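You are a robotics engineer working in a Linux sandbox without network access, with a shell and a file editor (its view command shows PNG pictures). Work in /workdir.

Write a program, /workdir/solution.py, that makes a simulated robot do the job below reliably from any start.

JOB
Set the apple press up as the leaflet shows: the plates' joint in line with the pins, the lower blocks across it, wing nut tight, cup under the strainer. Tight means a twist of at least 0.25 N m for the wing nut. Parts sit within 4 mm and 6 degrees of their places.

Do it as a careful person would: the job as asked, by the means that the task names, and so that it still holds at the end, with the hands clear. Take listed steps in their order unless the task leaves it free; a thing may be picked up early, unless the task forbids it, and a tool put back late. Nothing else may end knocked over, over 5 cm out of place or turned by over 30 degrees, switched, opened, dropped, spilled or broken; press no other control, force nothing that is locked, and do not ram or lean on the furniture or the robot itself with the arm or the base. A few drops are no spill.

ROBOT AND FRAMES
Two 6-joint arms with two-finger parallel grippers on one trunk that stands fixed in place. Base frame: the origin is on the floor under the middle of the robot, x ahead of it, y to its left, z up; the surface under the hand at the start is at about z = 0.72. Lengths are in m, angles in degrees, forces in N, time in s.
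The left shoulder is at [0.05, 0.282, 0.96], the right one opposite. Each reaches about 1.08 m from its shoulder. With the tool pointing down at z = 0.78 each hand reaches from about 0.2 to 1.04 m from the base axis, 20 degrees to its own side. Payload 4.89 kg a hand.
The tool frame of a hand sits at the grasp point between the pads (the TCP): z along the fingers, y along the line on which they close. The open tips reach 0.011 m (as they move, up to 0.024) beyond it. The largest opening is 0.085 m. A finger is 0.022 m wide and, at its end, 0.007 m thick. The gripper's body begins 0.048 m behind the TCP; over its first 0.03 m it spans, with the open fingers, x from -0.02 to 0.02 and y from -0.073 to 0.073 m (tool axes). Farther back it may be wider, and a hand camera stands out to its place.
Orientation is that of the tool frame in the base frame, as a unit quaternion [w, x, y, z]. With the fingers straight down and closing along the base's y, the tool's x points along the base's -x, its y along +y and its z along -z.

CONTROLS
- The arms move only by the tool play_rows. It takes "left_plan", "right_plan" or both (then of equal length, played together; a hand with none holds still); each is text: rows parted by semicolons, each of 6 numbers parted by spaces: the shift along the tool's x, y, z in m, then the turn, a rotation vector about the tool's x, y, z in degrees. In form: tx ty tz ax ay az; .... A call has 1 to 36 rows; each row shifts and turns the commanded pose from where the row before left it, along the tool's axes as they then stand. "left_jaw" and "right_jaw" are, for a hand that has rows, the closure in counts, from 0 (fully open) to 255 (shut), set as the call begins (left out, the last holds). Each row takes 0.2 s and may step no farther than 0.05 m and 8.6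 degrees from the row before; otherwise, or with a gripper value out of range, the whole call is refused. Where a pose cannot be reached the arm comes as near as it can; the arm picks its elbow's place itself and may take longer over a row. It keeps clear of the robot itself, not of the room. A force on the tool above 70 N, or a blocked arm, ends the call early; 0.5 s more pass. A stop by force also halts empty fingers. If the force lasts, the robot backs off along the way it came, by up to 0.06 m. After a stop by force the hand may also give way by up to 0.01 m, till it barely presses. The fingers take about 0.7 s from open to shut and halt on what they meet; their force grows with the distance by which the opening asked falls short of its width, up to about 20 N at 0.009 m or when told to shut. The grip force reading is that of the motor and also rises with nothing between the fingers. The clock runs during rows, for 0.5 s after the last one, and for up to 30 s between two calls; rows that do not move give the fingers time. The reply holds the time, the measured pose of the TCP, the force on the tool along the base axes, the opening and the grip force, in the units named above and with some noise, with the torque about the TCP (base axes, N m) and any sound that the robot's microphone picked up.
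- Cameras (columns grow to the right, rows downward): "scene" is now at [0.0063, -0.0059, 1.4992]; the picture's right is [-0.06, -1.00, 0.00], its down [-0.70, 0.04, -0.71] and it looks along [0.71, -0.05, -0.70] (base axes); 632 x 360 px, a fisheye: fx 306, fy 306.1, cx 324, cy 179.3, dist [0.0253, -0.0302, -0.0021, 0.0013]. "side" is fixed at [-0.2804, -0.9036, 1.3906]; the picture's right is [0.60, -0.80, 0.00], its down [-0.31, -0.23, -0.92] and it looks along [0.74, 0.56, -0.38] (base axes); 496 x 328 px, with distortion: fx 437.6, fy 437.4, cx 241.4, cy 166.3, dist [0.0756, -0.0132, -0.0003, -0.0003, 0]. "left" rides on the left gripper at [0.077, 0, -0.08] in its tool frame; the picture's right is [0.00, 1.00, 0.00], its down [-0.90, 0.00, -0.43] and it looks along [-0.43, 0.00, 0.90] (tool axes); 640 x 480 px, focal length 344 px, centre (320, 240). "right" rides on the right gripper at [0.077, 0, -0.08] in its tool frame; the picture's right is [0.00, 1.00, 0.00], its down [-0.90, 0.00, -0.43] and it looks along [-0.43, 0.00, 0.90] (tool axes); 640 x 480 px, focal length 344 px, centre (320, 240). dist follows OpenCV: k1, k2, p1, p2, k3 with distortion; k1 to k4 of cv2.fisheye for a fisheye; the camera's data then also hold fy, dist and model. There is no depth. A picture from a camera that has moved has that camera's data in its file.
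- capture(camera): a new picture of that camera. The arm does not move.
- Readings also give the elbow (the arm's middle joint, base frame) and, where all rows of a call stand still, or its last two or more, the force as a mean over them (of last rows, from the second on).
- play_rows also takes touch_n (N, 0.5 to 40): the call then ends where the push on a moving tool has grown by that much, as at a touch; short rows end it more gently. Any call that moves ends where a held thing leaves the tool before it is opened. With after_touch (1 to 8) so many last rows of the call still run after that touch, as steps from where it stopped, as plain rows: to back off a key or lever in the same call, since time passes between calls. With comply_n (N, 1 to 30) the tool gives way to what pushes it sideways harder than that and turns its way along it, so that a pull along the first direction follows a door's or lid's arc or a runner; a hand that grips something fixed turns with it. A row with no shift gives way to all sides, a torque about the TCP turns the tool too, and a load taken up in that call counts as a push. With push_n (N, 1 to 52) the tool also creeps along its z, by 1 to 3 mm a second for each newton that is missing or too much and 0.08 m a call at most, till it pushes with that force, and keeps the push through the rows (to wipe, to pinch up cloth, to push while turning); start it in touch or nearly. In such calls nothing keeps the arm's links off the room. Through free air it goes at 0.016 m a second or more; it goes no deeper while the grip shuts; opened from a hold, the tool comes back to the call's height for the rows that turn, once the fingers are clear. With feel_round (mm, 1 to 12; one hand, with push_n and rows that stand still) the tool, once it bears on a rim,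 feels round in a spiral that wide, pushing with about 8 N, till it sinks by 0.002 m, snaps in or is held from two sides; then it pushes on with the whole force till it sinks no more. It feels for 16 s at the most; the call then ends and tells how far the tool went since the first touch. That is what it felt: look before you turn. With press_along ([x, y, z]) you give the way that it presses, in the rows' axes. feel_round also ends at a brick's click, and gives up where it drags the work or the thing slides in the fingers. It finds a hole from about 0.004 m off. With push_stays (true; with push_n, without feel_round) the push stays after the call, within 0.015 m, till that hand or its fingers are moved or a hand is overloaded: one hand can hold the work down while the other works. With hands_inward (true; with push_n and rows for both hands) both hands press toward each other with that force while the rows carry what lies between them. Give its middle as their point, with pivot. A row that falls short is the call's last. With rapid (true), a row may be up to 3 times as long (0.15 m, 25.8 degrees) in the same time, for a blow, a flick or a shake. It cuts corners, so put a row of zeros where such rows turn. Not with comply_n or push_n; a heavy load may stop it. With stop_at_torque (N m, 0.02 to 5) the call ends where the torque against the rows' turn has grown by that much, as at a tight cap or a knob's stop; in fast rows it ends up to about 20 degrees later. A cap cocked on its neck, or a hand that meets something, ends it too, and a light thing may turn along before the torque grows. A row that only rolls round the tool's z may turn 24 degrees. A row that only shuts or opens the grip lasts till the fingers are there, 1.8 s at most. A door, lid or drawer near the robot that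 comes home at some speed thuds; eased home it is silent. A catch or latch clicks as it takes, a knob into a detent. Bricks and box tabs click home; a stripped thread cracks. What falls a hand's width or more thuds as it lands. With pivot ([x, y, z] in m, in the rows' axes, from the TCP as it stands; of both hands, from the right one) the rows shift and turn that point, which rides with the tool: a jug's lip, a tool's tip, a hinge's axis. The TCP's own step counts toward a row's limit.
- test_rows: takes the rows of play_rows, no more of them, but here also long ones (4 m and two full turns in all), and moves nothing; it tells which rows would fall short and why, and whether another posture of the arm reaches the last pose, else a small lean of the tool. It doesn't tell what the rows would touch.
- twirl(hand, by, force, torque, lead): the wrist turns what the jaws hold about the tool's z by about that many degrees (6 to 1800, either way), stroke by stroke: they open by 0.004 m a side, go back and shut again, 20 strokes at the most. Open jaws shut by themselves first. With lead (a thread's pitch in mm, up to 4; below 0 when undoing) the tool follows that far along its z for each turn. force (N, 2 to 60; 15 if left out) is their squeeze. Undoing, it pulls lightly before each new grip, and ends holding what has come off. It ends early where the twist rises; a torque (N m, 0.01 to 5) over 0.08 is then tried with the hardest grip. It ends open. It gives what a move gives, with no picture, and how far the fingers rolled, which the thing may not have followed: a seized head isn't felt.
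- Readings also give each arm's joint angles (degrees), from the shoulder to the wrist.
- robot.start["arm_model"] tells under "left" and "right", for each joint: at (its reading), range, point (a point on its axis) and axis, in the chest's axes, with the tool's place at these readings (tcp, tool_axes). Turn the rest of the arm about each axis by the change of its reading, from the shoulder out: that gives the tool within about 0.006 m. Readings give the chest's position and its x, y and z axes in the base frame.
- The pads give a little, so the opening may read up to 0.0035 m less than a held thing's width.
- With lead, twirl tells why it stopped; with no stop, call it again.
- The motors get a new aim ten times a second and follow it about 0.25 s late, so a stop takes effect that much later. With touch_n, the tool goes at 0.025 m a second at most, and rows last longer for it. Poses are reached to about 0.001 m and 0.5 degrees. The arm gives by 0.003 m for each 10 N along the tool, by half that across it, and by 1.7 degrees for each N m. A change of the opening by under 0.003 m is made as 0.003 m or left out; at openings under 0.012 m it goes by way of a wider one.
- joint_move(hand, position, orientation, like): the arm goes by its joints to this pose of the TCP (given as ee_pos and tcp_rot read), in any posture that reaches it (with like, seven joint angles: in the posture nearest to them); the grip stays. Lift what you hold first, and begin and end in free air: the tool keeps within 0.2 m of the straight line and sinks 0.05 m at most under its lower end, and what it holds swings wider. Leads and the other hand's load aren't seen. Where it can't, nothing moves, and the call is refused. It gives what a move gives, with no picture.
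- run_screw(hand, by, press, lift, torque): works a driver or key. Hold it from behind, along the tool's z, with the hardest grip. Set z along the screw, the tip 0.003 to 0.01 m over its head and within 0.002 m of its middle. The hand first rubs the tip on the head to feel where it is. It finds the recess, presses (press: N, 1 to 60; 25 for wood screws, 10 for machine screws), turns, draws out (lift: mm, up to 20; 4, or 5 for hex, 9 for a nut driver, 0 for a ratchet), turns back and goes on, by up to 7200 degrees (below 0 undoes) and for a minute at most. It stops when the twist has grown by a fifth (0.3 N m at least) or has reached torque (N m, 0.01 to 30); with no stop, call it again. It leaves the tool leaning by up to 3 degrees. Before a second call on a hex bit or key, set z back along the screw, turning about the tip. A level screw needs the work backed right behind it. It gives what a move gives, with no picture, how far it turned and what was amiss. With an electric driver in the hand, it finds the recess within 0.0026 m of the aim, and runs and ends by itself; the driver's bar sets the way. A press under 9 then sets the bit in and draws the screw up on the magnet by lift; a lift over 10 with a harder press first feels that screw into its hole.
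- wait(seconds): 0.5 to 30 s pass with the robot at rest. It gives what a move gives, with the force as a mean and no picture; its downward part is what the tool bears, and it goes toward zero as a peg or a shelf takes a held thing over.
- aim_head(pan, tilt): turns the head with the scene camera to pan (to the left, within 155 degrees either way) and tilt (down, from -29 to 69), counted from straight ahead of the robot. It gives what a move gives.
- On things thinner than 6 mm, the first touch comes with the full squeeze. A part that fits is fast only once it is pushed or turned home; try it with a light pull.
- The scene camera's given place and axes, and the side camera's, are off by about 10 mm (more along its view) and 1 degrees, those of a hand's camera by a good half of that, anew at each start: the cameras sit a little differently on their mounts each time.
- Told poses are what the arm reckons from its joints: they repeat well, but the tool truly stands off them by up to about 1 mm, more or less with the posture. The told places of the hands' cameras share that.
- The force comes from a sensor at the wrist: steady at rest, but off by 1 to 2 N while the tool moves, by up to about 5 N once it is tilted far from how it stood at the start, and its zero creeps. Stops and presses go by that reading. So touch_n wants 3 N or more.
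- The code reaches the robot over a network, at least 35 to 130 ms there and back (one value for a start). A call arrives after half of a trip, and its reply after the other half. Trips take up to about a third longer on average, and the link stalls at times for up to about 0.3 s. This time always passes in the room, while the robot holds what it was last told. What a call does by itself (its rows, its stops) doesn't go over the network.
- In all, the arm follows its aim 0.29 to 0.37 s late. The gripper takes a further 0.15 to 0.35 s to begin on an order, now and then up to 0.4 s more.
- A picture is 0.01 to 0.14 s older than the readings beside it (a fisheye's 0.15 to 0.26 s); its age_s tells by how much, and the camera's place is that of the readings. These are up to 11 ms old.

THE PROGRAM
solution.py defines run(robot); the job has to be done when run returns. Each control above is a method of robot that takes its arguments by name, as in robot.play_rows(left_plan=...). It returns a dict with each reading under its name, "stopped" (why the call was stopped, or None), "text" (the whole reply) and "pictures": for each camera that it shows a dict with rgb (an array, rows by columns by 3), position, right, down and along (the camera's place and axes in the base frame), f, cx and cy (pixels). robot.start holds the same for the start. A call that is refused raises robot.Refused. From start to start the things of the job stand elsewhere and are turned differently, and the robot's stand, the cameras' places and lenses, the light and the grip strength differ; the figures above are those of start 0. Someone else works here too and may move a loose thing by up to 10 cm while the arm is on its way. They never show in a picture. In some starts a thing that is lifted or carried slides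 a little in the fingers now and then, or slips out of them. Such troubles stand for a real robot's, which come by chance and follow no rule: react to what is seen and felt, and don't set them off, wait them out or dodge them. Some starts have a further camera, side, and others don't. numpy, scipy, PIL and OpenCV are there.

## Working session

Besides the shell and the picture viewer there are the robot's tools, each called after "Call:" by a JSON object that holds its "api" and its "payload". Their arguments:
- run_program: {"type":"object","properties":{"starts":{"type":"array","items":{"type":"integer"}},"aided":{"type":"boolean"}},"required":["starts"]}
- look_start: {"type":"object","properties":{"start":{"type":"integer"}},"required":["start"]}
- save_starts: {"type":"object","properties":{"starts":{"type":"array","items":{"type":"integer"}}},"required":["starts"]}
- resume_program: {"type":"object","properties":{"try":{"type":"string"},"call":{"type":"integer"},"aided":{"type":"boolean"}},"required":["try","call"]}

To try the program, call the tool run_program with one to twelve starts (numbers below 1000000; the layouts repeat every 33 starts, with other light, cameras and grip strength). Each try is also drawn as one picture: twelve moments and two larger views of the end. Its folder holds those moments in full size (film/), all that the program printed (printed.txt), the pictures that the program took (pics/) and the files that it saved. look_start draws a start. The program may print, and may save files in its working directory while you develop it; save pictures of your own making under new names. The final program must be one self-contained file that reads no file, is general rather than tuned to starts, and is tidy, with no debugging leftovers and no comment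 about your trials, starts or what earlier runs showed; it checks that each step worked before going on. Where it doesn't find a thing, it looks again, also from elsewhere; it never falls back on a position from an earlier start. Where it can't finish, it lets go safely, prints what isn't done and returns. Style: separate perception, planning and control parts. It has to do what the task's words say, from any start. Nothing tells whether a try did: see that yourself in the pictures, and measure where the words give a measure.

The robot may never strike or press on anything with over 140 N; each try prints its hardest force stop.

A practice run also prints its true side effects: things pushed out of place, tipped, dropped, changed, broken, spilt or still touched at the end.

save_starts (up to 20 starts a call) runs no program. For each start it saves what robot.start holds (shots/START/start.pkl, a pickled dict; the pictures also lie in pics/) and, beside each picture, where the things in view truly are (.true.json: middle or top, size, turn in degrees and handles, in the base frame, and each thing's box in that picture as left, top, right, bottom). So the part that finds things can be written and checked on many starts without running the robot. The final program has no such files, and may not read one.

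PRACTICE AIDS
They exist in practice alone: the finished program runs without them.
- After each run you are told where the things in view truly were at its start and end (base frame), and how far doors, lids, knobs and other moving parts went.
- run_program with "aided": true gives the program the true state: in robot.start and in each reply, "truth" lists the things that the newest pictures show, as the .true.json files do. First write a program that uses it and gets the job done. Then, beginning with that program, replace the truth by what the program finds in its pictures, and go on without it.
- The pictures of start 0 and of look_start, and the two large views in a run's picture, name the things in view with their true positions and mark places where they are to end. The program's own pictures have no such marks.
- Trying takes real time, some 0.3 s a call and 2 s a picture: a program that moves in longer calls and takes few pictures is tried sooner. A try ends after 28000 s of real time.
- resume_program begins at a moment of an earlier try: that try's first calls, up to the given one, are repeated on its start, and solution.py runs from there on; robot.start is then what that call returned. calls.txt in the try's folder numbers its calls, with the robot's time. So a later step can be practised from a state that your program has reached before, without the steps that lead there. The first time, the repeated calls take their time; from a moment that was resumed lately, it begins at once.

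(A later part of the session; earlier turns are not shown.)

Call:
{"api": "run_program", "payload": {"starts": [68,69,70,71,72,73,74,75,76,77,78,79]}}

```text
start 68: the program ran to its end; ended at 1020 s after 467 calls; force stops 0; side effects: none; picture: runs/034_start68/film.png
truly, at the start (base frame, m): basket pin middle [0.564, 0.315, 0.757], turned -82.0 degrees; basket pin middle [0.612, 0.322, 0.757], turned -82.0 degrees; half plate middle [0.888, -0.004, 0.736], turned 143.0 degrees; half plate middle [0.588, 0.161, 0.736], turned 12.0 degrees; oak block middle [0.725, -0.338, 0.731], turned 168.0 degrees; oak block middle [0.588, -0.537, 0.731], turned 133.0 degrees; oak block middle [0.71, -0.251, 0.731], turned 134.0 degrees; oak block middle [0.594, -0.326, 0.731], turned -171.0 degrees; iron pressure disc middle [0.839, 0.46, 0.729], turned 145.0 degrees; brass washer middle [0.65, -0.45, 0.724], turned -97.0 degrees; little strainer middle [0.717, -0.492, 0.73], turned 171.0 degrees; green enamel cup middle [0.548, -0.441, 0.744], turned 102.0 degrees; wing nut middle [0.836, -0.354, 0.735], turned -97.0 degrees
truly, at the end (base frame, m): basket pin middle [0.737, 0.08, 0.858], turned 156.0 degrees; basket pin middle [0.737, -0.091, 0.858], turned -154.0 degrees; half plate middle [0.77, -0.006, 0.881], turned -90.0 degrees; half plate middle [0.705, -0.006, 0.881], turned 90.0 degrees; oak block middle [0.737, -0.038, 0.89], turned 180.0 degrees; oak block middle [0.705, -0.004, 0.912], turned -90.0 degrees; oak block middle [0.77, -0.004, 0.912], turned -90.0 degrees; oak block middle [0.739, 0.028, 0.89], turned -180.0 degrees; iron pressure disc middle [0.736, -0.005, 0.932], turned 101.0 degrees; brass washer middle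 [0.737, -0.005, 0.945], turned -39.0 degrees; little strainer middle [0.737, -0.148, 0.799], turned -143.0 degrees; green enamel cup middle [0.738, -0.146, 0.756], turned -136.0 degrees; wing nut middle [0.737, -0.005, 0.965], turned -153.0 degrees
[467] The press is set up.

start 69: the program ran to its end; ended at 972 s after 441 calls; force stops 0; side effects: none; picture: runs/034_start69/film.png
truly, at the start (base frame, m): basket pin middle [0.78, 0.241, 0.757], turned -83.0 degrees; basket pin middle [0.828, 0.247, 0.757], turned -83.0 degrees; half plate middle [0.785, 0.165, 0.736], turned 2.0 degrees; half plate middle [0.612, 0.07, 0.736], turned -74.0 degrees; oak block middle [0.555, -0.407, 0.731], turned 105.0 degrees; oak block middle [0.931, -0.555, 0.731], turned 128.0 degrees; oak block middle [0.885, -0.3, 0.731], turned 6.0 degrees; oak block middle [0.746, -0.376, 0.731], turned -113.0 degrees; iron pressure disc middle [0.989, 0.399, 0.729], turned -6.0 degrees; brass washer middle [0.668, -0.069, 0.724], turned -120.0 degrees; little strainer middle [0.822, -0.417, 0.73], turned 21.0 degrees; green enamel cup middle [0.645, -0.165, 0.744], turned 176.0 degrees; wing nut middle [0.632, -0.341, 0.735], turned 47.0 degrees
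truly, at the end (base frame, m): basket pin middle [0.837, 0.081, 0.858], turned -148.0 degrees; basket pin middle [0.837, -0.091, 0.858], turned -81.0 degrees; half plate middle [0.805, -0.005, 0.881], turned 89.0 degrees; half plate middle [0.869, -0.004, 0.881], turned -90.0 degrees; oak block middle [0.804, -0.005, 0.912], turned -90.0 degrees; oak block middle [0.838, -0.037, 0.89], turned -180.0 degrees; oak block middle [0.838, 0.028, 0.89], turned 0.0 degrees; oak block middle [0.871, -0.005, 0.912], turned -90.0 degrees; iron pressure disc middle [0.838, -0.005, 0.932], turned -22.0 degrees; brass washer middle [0.836, -0.005, 0.945], turned -142.0 degrees; little strainer middle [0.838, -0.148, 0.799], turned 67.0 degrees; green enamel cup middle [0.839, -0.147, 0.756], turned -169.0 degrees; wing nut middle [0.837, -0.005, 0.965], turned 27.0 degrees
[257] Trying again: the block was not in the fingers.
[441] The press is set up.

start 70: the program ran to its end; ended at 1375 s after 536 calls; force stops 0; side effects: none; picture: runs/034_start70/film.png
truly, at the start (base frame, m): basket pin middle [0.723, 0.264, 0.757], turned -108.0 degrees; basket pin middle [0.769, 0.249, 0.757], turned -108.0 degrees; half plate middle [0.968, 0.404, 0.736], turned -50.0 degrees; half plate middle [0.929, 0.063, 0.736], turned -68.0 degrees; oak block middle [0.599, -0.595, 0.731], turned 59.0 degrees; oak block middle [0.865, -0.366, 0.731], turned 55.0 degrees; oak block middle [0.753, -0.261, 0.731], turned 63.0 degrees; oak block middle [0.738, -0.427, 0.731], turned -82.0 degrees; iron pressure disc middle [0.512, 0.27, 0.729], turned -71.0 degrees; brass washer middle [0.72, -0.556, 0.724], turned -122.0 degrees; little strainer middle [0.63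, -0.454, 0.73], turned -94.0 degrees; green enamel cup middle [0.541, -0.134, 0.744], turned 22.0 degrees; wing nut middle [0.615, -0.271, 0.735], turned 32.0 degrees; pin holder middle [0.746, 0.256, 0.737], turned -18.0 degrees
truly, at the end (base frame, m): basket pin middle [0.737, -0.091, 0.858], turned 173.0 degrees; basket pin middle [0.737, 0.081, 0.858], turned 67.0 degrees; half plate middle [0.705, -0.005, 0.881], turned 90.0 degrees; half plate middle [0.77, -0.006, 0.881], turned -90.0 degrees; oak block middle [0.77, -0.004, 0.912], turned 91.0 degrees; oak block middle [0.705, -0.005, 0.912], turned 91.0 degrees; oak block middle [0.737, 0.027, 0.89], turned 0.0 degrees; oak block middle [0.738, -0.038, 0.89], turned 1.0 degrees; iron pressure disc middle [0.737, -0.005, 0.932], turned -146.0 degrees; brass washer middle [0.738, -0.005, 0.945], turned -81.0 degrees; little strainer middle [0.737, -0.149, 0.799], turned -44.0 degrees; green enamel cup middle [0.737, -0.148, 0.756], turned 67.0 degrees; wing nut middle [0.737, -0.005, 0.965], turned 17.0 degrees
[62] Trying again: the part has slipped out of the fingers.
[406] Trying again: the part has slipped out of the fingers.
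[418] Dragging nut [152. -85.  26.] [ 90. -39. -71.]
[536] The press is set up.

start 71: the program ran to its end; ended at 969 s after 435 calls; force stops 0; side effects: none; picture: runs/034_start71/film.png
truly, at the start (base frame, m): basket pin middle [0.813, 0.275, 0.757], turned -82.0 degrees; basket pin middle [0.86, 0.281, 0.757], turned -82.0 degrees; half plate middle [0.993, 0.19, 0.736], turned 12.0 degrees; half plate middle [0.739, 0.175, 0.736], turned -91.0 degrees; oak block middle [0.769, -0.631, 0.731], turned -85.0 degrees; oak block middle [0.664, -0.514, 0.731], turned -61.0 degrees; oak block middle [0.633, -0.186, 0.731], turned -174.0 degrees; oak block middle [0.688, -0.328, 0.731], turned -43.0 degrees; iron pressure disc middle [0.755, 0.41, 0.729], turned 123.0 degrees; brass washer middle [0.837, -0.491, 0.724], turned 168.0 degrees; little strainer middle [0.948, -0.493, 0.73], turned 164.0 degrees; green enamel cup middle [0.863, -0.396, 0.744], turned 69.0 degrees; wing nut middle [0.701, -0.11, 0.735], turned 11.0 degrees; pin holder middle [0.837, 0.278, 0.737], turned 8.0 degrees
truly, at the end (base frame, m): basket pin middle [0.887, 0.03, 0.858], turned -156.0 degrees; basket pin middle [0.887, -0.141, 0.858], turned -84.0 degrees; half plate middle [0.855, -0.055, 0.881], turned 90.0 degrees; half plate middle [0.92, -0.055, 0.881], turned -89.0 degrees; oak block middle [0.92, -0.054, 0.912], turned 90.0 degrees; oak block middle [0.854, -0.055, 0.912], turned 90.0 degrees; oak block middle [0.887, -0.088, 0.89], turned -180.0 degrees; oak block middle [0.887, -0.022, 0.89], turned 0.0 degrees; iron pressure disc middle [0.887, -0.055, 0.932], turned 80.0 degrees; brass washer middle [0.887, -0.056, 0.945],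 turned -162.0 degrees; little strainer middle [0.887, -0.198, 0.799], turned -136.0 degrees; green enamel cup middle [0.888, -0.197, 0.756], turned 99.0 degrees; wing nut middle [0.887, -0.055, 0.965], turned 36.0 degrees
[435] The press is set up.

start 72: the program ran to its end; ended at 1215 s after 524 calls; force stops 0; side effects: none; picture: runs/034_start72/film.png
truly, at the start (base frame, m): basket pin middle [0.786, 0.477, 0.757], turned -72.0 degrees; basket pin middle [0.832, 0.492, 0.757], turned -72.0 degrees; half plate middle [0.966, 0.271, 0.736], turned 22.0 degrees; half plate middle [0.533, 0.261, 0.736], turned -156.0 degrees; oak block middle [0.745, -0.248, 0.731], turned 72.0 degrees; oak block middle [0.619, -0.443, 0.731], turned -97.0 degrees; oak block middle [0.643, -0.257, 0.731], turned 127.0 degrees; oak block middle [0.514, -0.027, 0.731], turned 167.0 degrees; iron pressure disc middle [0.756, 0.647, 0.729], turned 0.0 degrees; brass washer middle [0.896, 0.098, 0.724], turned 144.0 degrees; little strainer middle [0.858, -0.308, 0.73], turned 148.0 degrees; green enamel cup middle [0.498, -0.199, 0.744], turned 139.0 degrees; wing nut middle [0.845, -0.202, 0.735], turned 75.0 degrees
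truly, at the end (base frame, m): basket pin middle [0.737, 0.059, 0.858], turned -162.0 degrees; half plate middle [0.705, 0.145, 0.881], turned 90.0 degrees; half plate middle [0.77, 0.145, 0.881], turned -90.0 degrees; oak block middle [0.771, 0.146, 0.912], turned 90.0 degrees; oak block middle [0.704, 0.145, 0.912], turned 90.0 degrees; oak block middle [0.737, 0.112, 0.89], turned 180.0 degrees; oak block middle [0.736, 0.177, 0.89], turned 180.0 degrees; iron pressure disc middle [0.736, 0.145, 0.932], turned -68.0 degrees; brass washer middle [0.738, 0.145, 0.945], turned 96.0 degrees; little strainer middle [0.738, 0.002, 0.799], turned -166.0 degrees; green enamel cup middle [0.738, 0.002, 0.756], turned -117.0 degrees; wing nut middle [0.737, 0.145, 0.965], turned 45.0 degrees
[63] Trying again: the part has slipped out of the fingers.
[312] Trying again: the disc was not in the fingers.
[331] Trying again: the part has slipped out of the fingers.
[387] Trying again: the part has slipped out of the fingers.
[524] The press is set up.

start 73: the program ran to its end; ended at 962 s after 451 calls; force stops 0; side effects: none; picture: runs/034_start73/film.png
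truly, at the start (base frame, m): basket pin middle [0.776, 0.281, 0.757], turned -73.0 degrees; basket pin middle [0.822, 0.296, 0.757], turned -73.0 degrees; half plate middle [0.988, -0.01, 0.736], turned 133.0 degrees; half plate middle [0.813, 0.164, 0.736], turned -109.0 degrees; oak block middle [0.687, -0.5, 0.731], turned -118.0 degrees; oak block middle [0.626, -0.624, 0.731], turned -161.0 degrees; oak block middle [0.546, -0.18, 0.731], turned 149.0 degrees; oak block middle [0.982, -0.459, 0.731], turned -20.0 degrees; iron pressure disc middle [0.597, 0.155, 0.729], turned -176.0 degrees; brass washer middle [0.851, -0.299, 0.724], turned 92.0 degrees; little strainer middle [0.769, -0.575, 0.73], turned 30.0 degrees; green enamel cup middle [0.704, -0.336, 0.744], turned 132.0 degrees; wing nut middle [0.597, -0.455, 0.735], turned 90.0 degrees
truly, at the end (base frame, m): basket pin middle [0.787, 0.031, 0.858], turned 173.0 degrees; basket pin middle [0.787, -0.141, 0.858], turned -77.0 degrees; half plate middle [0.819, -0.054, 0.881], turned -90.0 degrees; half plate middle [0.755, -0.056, 0.881], turned 90.0 degrees; oak block middle [0.82, -0.054, 0.912], turned -89.0 degrees; oak block middle [0.754, -0.055, 0.912], turned -89.0 degrees; oak block middle [0.787, -0.022, 0.89], turned 179.0 degrees; oak block middle [0.788, -0.087, 0.89], turned 0.0 degrees; iron pressure disc middle [0.787, -0.054, 0.932], turned 112.0 degrees; brass washer middle [0.787, -0.054, 0.945], turned 77.0 degrees; little strainer middle [0.787, -0.198, 0.799], turned 90.0 degrees; green enamel cup middle [0.787, -0.197, 0.756], turned 177.0 degrees; wing nut middle [0.787, -0.055, 0.965], turned -162.0 degrees
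[149] Trying again: the plate was not in the fingers.
[451] The press is set up.

start 74: the program ran to its end; ended at 1081 s after 508 calls; force stops 0; side effects: none; picture: runs/034_start74/film.png
truly, at the start (base frame, m): basket pin middle [0.665, 0.168, 0.757], turned -64.0 degrees; basket pin middle [0.708, 0.19, 0.757], turned -64.0 degrees; half plate middle [0.551, -0.092, 0.736], turned 26.0 degrees; half plate middle [0.824, 0.364, 0.736], turned 10.0 degrees; oak block middle [0.781, -0.516, 0.731], turned -179.0 degrees; oak block middle [0.678, -0.575, 0.731], turned 101.0 degrees; oak block middle [0.536, -0.328, 0.731], turned -102.0 degrees; oak block middle [0.885, -0.666, 0.731], turned 98.0 degrees; iron pressure disc middle [1.028, 0.104, 0.729], turned 94.0 degrees; brass washer middle [0.737, -0.329, 0.724], turned 62.0 degrees; little strainer middle [0.89, -0.421, 0.73], turned 71.0 degrees; green enamel cup middle [0.785, -0.406, 0.744], turned 108.0 degrees; wing nut middle [0.596, -0.21, 0.735], turned 179.0 degrees; pin holder middle [0.687, 0.179, 0.737], turned 26.0 degrees
truly, at the end (base frame, m): basket pin middle [0.787, -0.191, 0.858], turned 8.0 degrees; basket pin middle [0.787, -0.019, 0.858], turned -173.0 degrees; half plate middle [0.754, -0.105, 0.881], turned 90.0 degrees; half plate middle [0.82, -0.105, 0.881], turned -90.0 degrees; oak block middle [0.787, -0.072, 0.89], turned 180.0 degrees; oak block middle [0.787, -0.137, 0.89], turned -180.0 degrees; oak block middle [0.754, -0.104, 0.912], turned -90.0 degrees; oak block middle [0.821, -0.104, 0.912], turned -89.0 degrees; iron pressure disc middle [0.787, -0.105, 0.932], turned 98.0 degrees; brass washer middle [0.787, -0.104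, 0.945], turned 174.0 degrees; little strainer middle [0.786, -0.247, 0.799], turned 115.0 degrees; green enamel cup middle [0.787, -0.247, 0.756], turned 139.0 degrees; wing nut middle [0.787, -0.105, 0.965], turned -156.0 degrees
[188] Adjusting the rear half plate [-2.3 -2.6 -0.2] [ 0.1 -0.1 -0. ]
[271] Trying again: the part has slipped out of the fingers.
[508] The press is set up.

start 75: the program ran to its end; ended at 1250 s after 553 calls; force stops 0; side effects: none; picture: runs/034_start75/film.png
truly, at the start (base frame, m): basket pin middle [0.784, 0.328, 0.757], turned -124.0 degrees; basket pin middle [0.824, 0.301, 0.757], turned -124.0 degrees; half plate middle [1.054, 0.256, 0.736], turned -36.0 degrees; half plate middle [0.66, 0.466, 0.736], turned -58.0 degrees; oak block middle [0.822, -0.479, 0.731], turned -134.0 degrees; oak block middle [0.554, -0.44, 0.731], turned -92.0 degrees; oak block middle [0.583, -0.157, 0.731], turned -72.0 degrees; oak block middle [0.734, -0.223, 0.731], turned 119.0 degrees; iron pressure disc middle [0.835, 0.592, 0.729], turned 5.0 degrees; brass washer middle [0.973, -0.259, 0.724], turned 50.0 degrees; little strainer middle [0.798, -0.398, 0.73], turned -80.0 degrees; green enamel cup middle [0.986, -0.174, 0.744], turned 86.0 degrees; wing nut middle [0.587, 0.054, 0.735], turned 8.0 degrees
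truly, at the end (base frame, m): basket pin middle [0.787, 0.009, 0.858], turned 174.0 degrees; basket pin middle [0.787, 0.181, 0.858], turned 135.0 degrees; half plate middle [0.754, 0.094, 0.881], turned 89.0 degrees; half plate middle [0.819, 0.095, 0.881], turned -90.0 degrees; oak block middle [0.754, 0.097, 0.912], turned -90.0 degrees; oak block middle [0.821, 0.096, 0.912], turned 90.0 degrees; oak block middle [0.787, 0.063, 0.89], turned 180.0 degrees; oak block middle [0.787, 0.128, 0.89], turned 179.0 degrees; iron pressure disc middle [0.787, 0.096, 0.932], turned -40.0 degrees; brass washer middle [0.787, 0.096, 0.945], turned 67.0 degrees; little strainer middle [0.787, -0.047, 0.799], turned 25.0 degrees; green enamel cup middle [0.788, -0.046, 0.756], turned 116.0 degrees; wing nut middle [0.787, 0.095, 0.965], turned -19.0 degrees
[59] Trying again: the part has slipped out of the fingers.
[146] Trying again: the part has slipped out of the fingers.
[252] Trying again: the part has slipped out of the fingers.
[328] Trying again: the part has slipped out of the fingers.
[388] Trying again: the disc was not in the fingers.
[553] The press is set up.

start 76: the program ran to its end; ended at 945 s after 426 calls; force stops 0; side effects: none; picture: runs/034_start76/film.png
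truly, at the start (base frame, m): basket pin middle [0.658, 0.365, 0.757], turned -111.0 degrees; basket pin middle [0.702, 0.347, 0.757], turned -111.0 degrees; half plate middle [0.742, 0.21, 0.736], turned -45.0 degrees; half plate middle [0.767, 0.471, 0.736], turned 1.0 degrees; oak block middle [0.798, -0.276, 0.731], turned 68.0 degrees; oak block middle [0.57, -0.435, 0.731], turned 6.0 degrees; oak block middle [0.783, -0.482, 0.731], turned -145.0 degrees; oak block middle [0.857, -0.394, 0.731], turned -15.0 degrees; iron pressure disc middle [1.021, 0.101, 0.729], turned -160.0 degrees; brass washer middle [0.781, -0.574, 0.724], turned 130.0 degrees; little strainer middle [0.876, -0.307, 0.73], turned 172.0 degrees; green enamel cup middle [0.632, -0.087, 0.744], turned -44.0 degrees; wing nut middle [0.684, -0.282, 0.735], turned 105.0 degrees
truly, at the end (base frame, m): basket pin middle [0.787, -0.091, 0.858], turned -126.0 degrees; basket pin middle [0.787, 0.081, 0.858], turned 163.0 degrees; half plate middle [0.82, -0.005, 0.881], turned -90.0 degrees; half plate middle [0.755, -0.005, 0.881], turned 90.0 degrees; oak block middle [0.819, -0.004, 0.912], turned 90.0 degrees; oak block middle [0.755, -0.003, 0.912], turned 90.0 degrees; oak block middle [0.788, 0.028, 0.89], turned 180.0 degrees; oak block middle [0.788, -0.038, 0.89], turned 0.0 degrees; iron pressure disc middle [0.787, -0.005, 0.932], turned -145.0 degrees; brass washer middle [0.787, -0.004, 0.945], turned -156.0 degrees; little strainer middle [0.787, -0.148, 0.799], turned -143.0 degrees; green enamel cup middle [0.788, -0.148, 0.756], turned -30.0 degrees; wing nut middle [0.787, -0.005, 0.965], turned -151.0 degrees
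[426] The press is set up.

start 77: the program ran to its end; ended at 1713 s after 746 calls; force stops 0; side effects: none; picture: runs/034_start77/film.png
truly, at the start (base frame, m): basket pin middle [0.733, 0.164, 0.757], turned -69.0 degrees; basket pin middle [0.777, 0.182, 0.757], turned -69.0 degrees; half plate middle [0.57, -0.135, 0.736], turned 62.0 degrees; half plate middle [1.053, 0.044, 0.736], turned -136.0 degrees; oak block middle [0.755, -0.628, 0.731], turned -173.0 degrees; oak block middle [0.58, -0.61, 0.731], turned -36.0 degrees; oak block middle [0.847, -0.56, 0.731], turned 3.0 degrees; oak block middle [0.613, -0.338, 0.731], turned 177.0 degrees; iron pressure disc middle [0.888, 0.312, 0.729], turned -151.0 degrees; brass washer middle [0.913, -0.359, 0.724], turned -145.0 degrees; little strainer middle [0.893, -0.486, 0.73], turned -5.0 degrees; green enamel cup middle [0.762, -0.376, 0.744], turned -19.0 degrees; wing nut middle [0.631, -0.391, 0.735], turned 1.0 degrees; pin holder middle [0.755, 0.173, 0.737], turned 21.0 degrees
truly, at the end (base frame, m): basket pin middle [0.787, -0.019, 0.858], turned -147.0 degrees; basket pin middle [0.787, -0.191, 0.858], turned -8.0 degrees; half plate middle [0.755, -0.105, 0.881], turned 90.0 degrees; half plate middle [0.818, -0.105, 0.881], turned -90.0 degrees; oak block middle [0.755, -0.628, 0.731], turned -173.0 degrees; oak block middle [0.58, -0.61, 0.731], turned -36.0 degrees; oak block middle [0.847, -0.56, 0.731], turned 3.0 degrees; oak block middle [0.544, 0.035, 0.731], turned -150.0 degrees; iron pressure disc middle [0.888, 0.312, 0.729], turned -151.0 degrees; brass washer middle [0.913, -0.359, 0.724], turned -145.0 degrees; little strainer middle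 [0.893, -0.486, 0.73], turned -5.0 degrees; green enamel cup middle [0.762, -0.376, 0.744], turned -19.0 degrees; wing nut middle [0.631, -0.391, 0.735], turned 1.0 degrees; pin holder middle [0.755, 0.173, 0.737], turned 21.0 degrees
[347] Trying again: the front half plate does not go in.
[356] Trying again: the plate was not in the fingers.
[425] Trying again: the plate was not in the fingers.
[440] Trying again: the plate was not in the fingers.
[516] Trying again: the block has shifted too far in the fingers.
[548] Trying again: the block has shifted too far in the fingers.
[580] Trying again: the block has shifted too far in the fingers.
[614] Trying again: the block has shifted too far in the fingers.
[648] Trying again: the block has shifted too far in the fingers.
[680] Trying again: the block has shifted too far in the fingers.
[712] Trying again: the block has shifted too far in the fingers.
[746] Trying again: the block has shifted too far in the fingers.
ABORT

start 78: the program ran to its end; ended at 1020 s after 457 calls; force stops 0; side effects: none; picture: runs/034_start78/film.png
truly, at the start (base frame, m): basket pin middle [0.714, 0.36, 0.757], turned -114.0 degrees; basket pin middle [0.758, 0.341, 0.757], turned -114.0 degrees; half plate middle [1.07, 0.226, 0.736], turned -52.0 degrees; half plate middle [0.62, 0.107, 0.736], turned -113.0 degrees; oak block middle [0.735, -0.426, 0.731], turned -67.0 degrees; oak block middle [0.703, -0.314, 0.731], turned 15.0 degrees; oak block middle [0.709, -0.522, 0.731], turned -2.0 degrees; oak block middle [0.865, -0.5, 0.731], turned 98.0 degrees; iron pressure disc middle [0.989, 0.4, 0.729], turned 22.0 degrees; brass washer middle [0.686, -0.226, 0.724], turned 1.0 degrees; little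 strainer middle [0.821, -0.289, 0.73], turned -164.0 degrees; green enamel cup middle [0.944, -0.318, 0.744], turned 48.0 degrees; wing nut middle [0.941, -0.436, 0.735], turned -172.0 degrees
truly, at the end (base frame, m): basket pin middle [0.837, -0.091, 0.858], turned -126.0 degrees; basket pin middle [0.837, 0.081, 0.858], turned 171.0 degrees; half plate middle [0.87, -0.005, 0.881], turned -90.0 degrees; half plate middle [0.805, -0.005, 0.881], turned 90.0 degrees; oak block middle [0.804, -0.005, 0.912], turned 90.0 degrees; oak block middle [0.836, -0.038, 0.89], turned 0.0 degrees; oak block middle [0.836, 0.028, 0.89], turned 0.0 degrees; oak block middle [0.869, -0.004, 0.912], turned -90.0 degrees; iron pressure disc middle [0.838, -0.005, 0.932], turned 8.0 degrees; brass washer middle [0.837, -0.005, 0.945], turned 45.0 degrees; little strainer middle [0.836, -0.148, 0.799], turned -120.0 degrees; green enamel cup middle [0.838, -0.147, 0.756], turned 78.0 degrees; wing nut middle [0.837, -0.005, 0.965], turned -143.0 degrees
[198] Trying again: the block was not in the fingers.
[457] The press is set up.

start 79: the program ran to its end; ended at 1163 s after 518 calls; force stops 0; side effects: none; picture: runs/034_start79/film.png
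truly, at the start (base frame, m): basket pin middle [0.622, 0.385, 0.757], turned -112.0 degrees; basket pin middle [0.666, 0.367, 0.757], turned -112.0 degrees; half plate middle [0.986, 0.252, 0.736], turned -24.0 degrees; half plate middle [0.797, 0.41, 0.736], turned -7.0 degrees; oak block middle [0.785, -0.404, 0.731], turned 78.0 degrees; oak block middle [0.85, -0.535, 0.731], turned -14.0 degrees; oak block middle [0.636, 0.004, 0.731], turned 50.0 degrees; oak block middle [0.963, -0.386, 0.731], turned -124.0 degrees; iron pressure disc middle [0.834, 0.221, 0.729], turned -111.0 degrees; brass washer middle [0.75, -0.264, 0.724], turned -177.0 degrees; little strainer middle [0.669, -0.473, 0.73], turned 33.0 degrees; green enamel cup middle [0.878, -0.26, 0.744], turned 58.0 degrees; wing nut middle [0.653, 0.125, 0.735], turned 177.0 degrees; pin holder middle [0.644, 0.376, 0.737], turned -22.0 degrees
truly, at the end (base frame, m): basket pin middle [0.837, -0.041, 0.858], turned -124.0 degrees; basket pin middle [0.837, 0.13, 0.858], turned 132.0 degrees; half plate middle [0.868, 0.044, 0.881], turned -90.0 degrees; half plate middle [0.804, 0.044, 0.881], turned 90.0 degrees; oak block middle [0.87, 0.045, 0.912], turned 90.0 degrees; oak block middle [0.836, 0.013, 0.89], turned 0.0 degrees; oak block middle [0.836, 0.079, 0.89], turned 0.0 degrees; oak block middle [0.804, 0.045, 0.912], turned -90.0 degrees; iron pressure disc middle [0.837, 0.044, 0.932], turned -96.0 degrees; brass washer middle [0.837, 0.046, 0.945], turned -142.0 degrees; little strainer middle [0.837, -0.098, 0.799], turned 137.0 degrees; green enamel cup middle [0.836, -0.097, 0.756], turned 87.0 degrees; wing nut middle [0.837, 0.045, 0.965], turned 161.0 degrees
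[127] Trying again: the plate was not in the fingers.
[320] Trying again: the part has slipped out of the fingers.
[518] The press is set up.
```

```bash
cd /workdir; awk -F'[][]' '$2>=100 && $2<=560' runs/034_start77/debug.txt | cut -c1-170; grep -n "pin" runs/034_start72/debug.txt | cut -c1-150; grep -A1 "lower the pin" runs/034_start72/debug.txt
```

```text
[102]    held 1 False 0.68 [-0.8 -0.4  1.7] [-0.2  0.5  0. ]
[107]    anchor [-0.   0.6 -1.3] [-0.1 -0.1 -0.1]
[108]    held 2 False 0.65 [-2.4 -0.4  3.1] [-0.3  0.3  0. ]
[116]    lower the pin by the spout False [ 0.4  0.  70.9]
[119]    held 1 False 0.7 [-0.3 -0.1  1.4] [-0.   0.3  0. ]
[124]    anchor [-0.   0.6 -1.5] [-0.1 -0.1 -0.1]
[125]    held 2 True 0.7 [-9.1 -0.1  6.1] [-0.2  2.9  0. ]
[133]    lower the pin by the spout False [ 0.2 -0.9 71. ]
[136]    held 1 False 0.73 [-0.4 -0.5  1.5] [-0.3  0.3  0. ]
[139]    anchor [-0.2  0.3 -0.4] [-0.1 -0.   0. ]
[140]    held 2 True 0.72 [-8.6 -0.7  5.5] [-0.6  3.1 -0. ]
[148]    lower the pin by the spout False [-0.6 -0.  71.5]
[151]    held 1 False 0.7 [-0.4 -0.2  1.5] [-0.1  0.2  0. ]
[156]    anchor [-0.4  0.1 -0.5] [-0.1 -0.  -0. ]
[157]    held 2 True 0.7 [-6.8 -0.2  4.6] [-0.1  2.4 -0. ]
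[165]    lower the pin by the spout False [-0.4 -1.  71.1]
[168]    held 1 False 0.74 [ 0.5 -0.1  1.2] [-0.1 -0.4 -0. ]
[171]    anchor [-0.2  0.2 -0.3] [-0.1 -0.  -0. ]
[172]    held 2 True 0.73 [-7.3 -0.1  5.2] [-0.1  2.1 -0. ]
[179]    lower the pin by the spout True [-0.6  1.8  1.5]
[183]    sits 0.77 [ 0.2 -0.4  4.1] [ 0.1 -0.  -0. ] miss 0.82
[183] plan right the front half plate 0.46 lean 10  [  46. -187.    0.] [ -0.  -0. 152.]
[195]    held 1 False 0.72 [-0.4  1.9  3.1] [0.6 0.2 0.3]
[203]    lower the front half plate False [-34.5  -0.3  42.2]
[206]    held 1 False 0.7 [-0.2  1.9  2.9] [0.9 0.2 0.5]
[209]    anchor [-0.5  0.1 -1. ] [0.  0.  0.2]
[210]    held 2 False 0.58 [-0.7  2.7  3.3] [1.5 0.6 0.1]
[218]    lower the front half plate False [-35.4   0.2  41.8]
[221]    held 1 True 0.75 [-0.6  2.8  3. ] [2.  0.6 0.3]
[224]    anchor [-0.3  0.1 -0.9] [0.  0.  0.1]
[225]    held 2 False 0.59 [-0.7  2.9  2.9] [2.1 0.8 0.3]
[233]    lower the front half plate False [-35.1  -0.2  41.8]
[236]    held 1 True 0.74 [-0.4  2.9  2.5] [2.5 0.7 0.7]
[241]    anchor [-0.5  0.1 -0.9] [0.  0.1 0.1]
[244]    held 2 False 0.57 [-0.4  2.8  2.6] [2.2 0.6 0.5]
[252]    lower the front half plate False [-35.7   0.4  41.9]
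[255]    held 1 True 0.74 [-0.3  2.9  2.5] [2.5 0.6 0.8]
[260]    anchor [-0.5  0.  -0.8] [0.  0.  0.2]
[261]    held 2 False 0.58 [-0.4  3.   2.3] [2.7 0.9 0.8]
[269]    lower the front half plate False [-34.6   0.2  41.7]
[272]    held 1 True 0.73 [-0.2  3.   2.2] [2.8 0.7 1. ]
[275]    anchor [-0.4  0.1 -0.9] [0.  0.  0.2]
[278]    held 2 False 0.56 [-0.3  3.1  2.2] [2.9 0.9 1. ]
[286]    lower the front half plate False [-35.2  -0.6  41.4]
[289]    held 1 True 0.73 [-0.3  3.2  2.2] [3.1 0.9 1. ]
[294]    anchor [-0.4  0.2 -0.9] [0.  0.  0.2]
[295]    held 2 False 0.57 [-0.3  3.2  2.2] [3.  1.  0.8]
[303]    lower the front half plate False [-35.2  -0.3  41.7]
[306]    held 1 True 0.75 [-0.2  3.4  1.7] [3.7 1.1 1.3]
[309]    anchor [-0.6  0.1 -1. ] [0.  0.  0.2]
[310]    held 2 False 0.57 [-0.2  3.3  1.5] [3.6 1.2 1.3]
[318]    lower the front half plate False [-34.7  -0.9  42. ]
[321]    held 1 True 0.74 [-0.1  3.5  1.5] [4.  1.2 1.4]
[324]    anchor [-0.4  0.1 -0.9] [-0.   0.   0.2]
[325]    held 2 False 0.58 [-0.2  3.6  1.5] [4.1 1.4 1.4]
[333]    lower the front half plate False [-35.2  -0.4  42.8]
[336]    held 1 True 0.66 [0.  3.4 1.2] [4.1 1.1 1.4]
[343]    lower the plate on a free spot True [ 0.1 -0.3 -0.4]
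[347]    sits 0.51 [-0.2  1.3 -0.2] [-0.1  0.1  0.6] miss 0.36
[347] Trying again: the front half plate does not go in.
[347] plan right the front half plate 0.16 lean 10  [-229. -271.   -0.] [   0.    0. -149.]
[356] Trying again: the plate was not in the fingers.
[366] search plate False [363, 366] [-229. -273.   -0.] [  -0.    0. -150.]
[366] plan left the front half plate 0.32 lean 10  [-229. -273.   -0.] [  -0.    0. -150.]
[378]    held 1 False 0.77 [-0.2 -1.1  0.8] [ 0.5 -0.1  0.1]
[385]    lower the front half plate True [ 0.7  0.1 -0.5]
[389]    sits 0.89 [-0.1 -0.4 -0.6] [ 0.1 -0.  -0.3] miss 0.17
[389] plan left the plate on a free spot 5.99 lean 48  [-171.  243.   -1.] [  0.   0. -45.]
[402]    held 1 False 0.74 [-0.7  0.6  2.1] [-0.4  0.  -0.6]
[409]    lower the plate on a free spot True [-0.1  0.3 -0.6]
[413]    sits 0.85 [-0.  -0.1 -1.1] [-0.2 -0.   0.2] miss 0.3
[413] plan right the rear half plate 0.52 lean 0  [  40. -240.   -1.] [ -0.   0. -30.]
[425] Trying again: the plate was not in the fingers.
[431] search plate False [428, 431] [  42. -241.   -0.] [  0.   0. -30.]
[431] plan right the rear half plate 0.4 lean 0  [  42. -241.   -0.] [  0.   0. -30.]
[440] Trying again: the plate was not in the fingers.
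[446] search plate False [443, 446] [  42. -241.   -0.] [  0.   0. -30.]
[446] plan right the rear half plate 0.4 lean 0  [  42. -241.   -0.] [  0.   0. -30.]
[458]    held 1 False 0.69 [-0.3 -0.9  5. ] [-0.8  0.1 -0.4]
[466]    lower the rear half plate False [33.8 -0.3 42.8]
[469]    held 1 False 0.69 [-0.3 -0.9  5. ] [-0.8  0.  -0.4]
[472]    anchor [-0.2  0.  -1.1] [0.  0.  0.1]
[473]    held 2 False 0.49 [-0.2 -1.   5.2] [-1.1  0.4 -0.3]
[480]    lower the rear half plate True [ 0.8 -0.7 -1.1]
[484]    sits 0.8 [ 0.   0.2 -0.7] [-0.1 -0.  -0. ] miss 0.19
[484] plan right the right lower block 1.72 lean 20  [ 234. -174.    1.] [ 0.  0. 87.]
[496]    held 1 True 0.63 [-1.9 -0.1  3.9] [-0.  -0.2  0.2]
[501]    anchor [-0.5  0.  -0.4] [-0.   0.   0.1]
[502]    held 2 True 0.63 [-8.3  0.   4.4] [0.1 0.1 0. ]
[505]    held 1 True 0.65 [-3.8 -0.   5.1] [ 0.   0.5 -0.1]
[512]    lower the block on a free spot True [ 0.3 -0.7  1.3]
[516]    sits 0.9 [-0.3 -0.3 -0. ] [ 0.   0.1 -0.2] miss 0.09
[516] Trying again: the block has shifted too far in the fingers.
[516] plan right the right lower block 1.58 lean 20  [-140. -240.   -0.] [ -0.   0. 120.]
[530]    held 1 True 0.6 [-1.5 -0.   5. ] [ 0.1 -2.5  0.2]
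[533]    anchor [-0.2  0.  -0.4] [0.  0.  0.1]
[534]    held 2 True 0.67 [-9.  -0.1  4.9] [ 0.  -0.8  0.3]
[537]    held 1 True 0.62 [-4.3  0.   5.9] [ 0.   0.1 -0.1]
[544]    lower the block on a free spot True [0.3 0.3 1. ]
[548]    sits 0.9 [0.4 0.1 0. ] [-0.   0.1  0.2] miss 0.11
[548] Trying again: the block has shifted too far in the fingers.
[548] plan right the right lower block 1.58 lean 20  [-140. -240.    0.] [ -0.   0. 120.]
[560]    held 1 True 0.59 [-3.3 -0.   4.7] [-0.  -0.4  0.4]
4:[51] plan left the pin opposite the spout 1.46 lean 10  [-332.   49.    4.] [ 0.  0. 75.]
10:[75] search pin True [66, 69, 72, 75] [-332.   52.    3.] [-0.  0. 90.]
11:[75] plan left the pin opposite the spout 1.27 lean 10  [-332.   52.    3.] [ -0.   0. 135.]
15:[100]    lower the pin opposite the spout True [-0.8  0.9  0.5]
17:[104] plan left the pin by the spout 1.52 lean 12  [-347.   94.    4.] [ 0.  0. 75.]
21:[131]    lower the pin by the spout True [0.6 0.6 0.6]
[100]    lower the pin opposite the spout True [-0.8  0.9  0.5]
[104]    sits 0.75 [-1.2 -0.4  0.8] [-0. -0. -0.] miss 0.25
--
[131]    lower the pin by the spout True [0.6 0.6 0.6]
[135]    sits 0.9 [ 0.1 -0.5 -3.4] [0. 0. 0.] miss 0.68
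```

```bash
cd /workdir; ls; wc -l src/*; cat src/h_control.py
```

```text
__pycache__
ba.py
build.py
dev.py
lib0.py
lib1.py
mv.py
pics
recorder.py
runs
shots
solution.py
src
start0
tmp
   252 src/a_geometry.py
   122 src/b_models.py
   209 src/c_edges.py
   149 src/d_search.py
   405 src/e_scene.py
   210 src/f_reach.py
   557 src/g_plans.py
   150 src/h_control.py
   190 src/i_scout.py
   242 src/j_handling.py
    95 src/k_job.py
  2581 total
# =============================================================================
# Control: the arms
# =============================================================================

BUMP = 15  # N, more than a hand bears in free air


class Mishap(Exception):
    """Something did not go as planned; the step may be tried again."""


class Slipped(Mishap):
    """The held part has left the fingers."""


class Hopeless(Exception):
    """Trying again would not help."""


class Link:
    """The robot with its latest readings."""

    def __init__(self, robot):
        self.robot, self.reading = robot, robot.start
        self.arms = [Arm(self, hand) for hand in ("left", "right")]
        self.head = Lens()

    def call(self, name, **arguments):
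        try:
            self.reading = getattr(self.robot, name)(**arguments)
        except self.robot.Refused as refusal:
            raise Mishap(f"{name} was refused: {refusal}") from refusal
        return self.reading["stopped"]

    def rest(self, seconds=0.5):
        self.call("wait", seconds=seconds)

    def picture(self, camera):
        return self.robot.capture(camera=camera)["pictures"][camera]

    def overview(self):
        return View(self.picture("scene"), self.head)


def row_between(a, b):
    step = inverse(a) @ b
    return " ".join(f"{value:.5f}" for value in (*step[:3, 3], *turn_of(step)))


class Arm:
    """One arm with its gripper and camera."""

    def __init__(self, link, hand):
        self.link, self.hand, self.lens = link, hand, Lens()
        self.kinematics = Kinematics(link.reading["arm_model"][hand], link.reading["chest position"])
        self.aim = self.tool  # the commanded pose
        self.holding = 0.0  # the width of what is in the fingers

    @property
    def partner(self):
        return next(arm for arm in self.link.arms if arm is not self)

    def read(self, name):
        return np.array(self.link.reading[f"{self.hand}_{name}"])

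    @property
    def tool(self):
        rotation = Rotation.from_quat(np.roll(self.read("tcp_rot"), -1)).as_matrix()
        return self.lens.drift @ pose(self.read("ee_pos"), rotation)

    @property
    def gap(self):
        return float(self.read("finger_gap"))

    def twist(self, centre):
        """The moment on the resting tool about an upright axis."""
        lever, force = self.tool[:2, 3] - centre, self.read("mean force")
        return float(lever[0] * force[1] - lever[1] * force[0] + self.read("wrist_torque")[2])

    def play(self, poses, gap=None, **options):
        """Plays one row to each pose. Returns whether a touch ended it."""
        if gap is not None:
            options[f"{self.hand}_jaw"] = int(np.clip(round((WIDEST - gap) / 0.000333), 0, 255))
        for first in range(0, len(poses), 36):
            some = poses[first:first + 36]
            options[f"{self.hand}_plan"] = "; ".join(map(row_between, [self.aim, *some], some))
            stopped = self.link.call("play_rows", **options)
            self.aim = self.tool if stopped or "push_n" in options else some[-1]
            if self.holding and (self.gap < self.holding - 0.007 or "left the tool" in (stopped or "")):
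                self.holding = 0.0
                raise Slipped("the part has slipped out of the fingers")
            if stopped and "touch_n" not in options and "push_n" not in options:
                raise Mishap(stopped)
            if stopped:
                return True
        return False

    def rows_through(self, poses, step):
        rows = []
        for a, b in zip([self.aim, *poses], poses):
            count = int(max(length(b[:3, 3] - a[:3, 3]) / step, length(turn_of(inverse(a) @ b)) / 8)) + 1
            rows += [blend(a, b, (k + 1) / count) for k in range(count)]
        return rows

    def move(self, poses, gap=None, step=0.04):
        """Moves through free air, and makes sure that it has arrived. It backs away from anything that it meets."""
        rows = [self.aim, *self.rows_through(poses, step)]
        self.play(rows[1:], gap)
        for tolerance in (0.002, 0.004):
            off = inverse(self.tool) @ poses[-1]
            if length(off[:3, 3]) < tolerance and length(turn_of(off)) < 2:
                return
            if length(self.read("force")) > BUMP:
                self.play(rows[-2::-1][:3])
                raise Mishap(f"the {self.hand} hand has met something")
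            self.correct(poses[-1])
        raise Mishap(f"the {self.hand} arm fell short")

    def correct(self, target):
        """Lets the arm settle, then takes out what it stands off a pose."""
        self.link.rest()
        self.aim = self.tool
        self.play(self.rows_through([target], 0.02))

    def feel(self, poses, force=5.0, step=0.004):
        """Moves slowly till the end or a touch. Returns whether it touched."""
        return self.play(self.rows_through(poses, step), touch_n=force)

    def set_gap(self, gap):
        self.holding, gap = 0.0, min(gap, WIDEST)
        for _ in range(3):
            self.play([self.aim] * 2, gap)
            if self.gap > gap - 0.002 and self.gap < gap + 0.003:
                return

    def grip(self, width):
        """Shuts the jaws. Returns whether something of that width is in them."""
        for _ in range(3):
            with suppress(Mishap):
                self.play([self.aim] * 3, 0.0)
            if self.read("grip_force") > 10:
                break
        self.holding = width if abs(self.gap - width) < 0.004 else 0.0
        return bool(self.holding)

    def look(self):
        self.link.rest()
        return View(self.link.picture(self.hand), self.lens, self.gap)
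```

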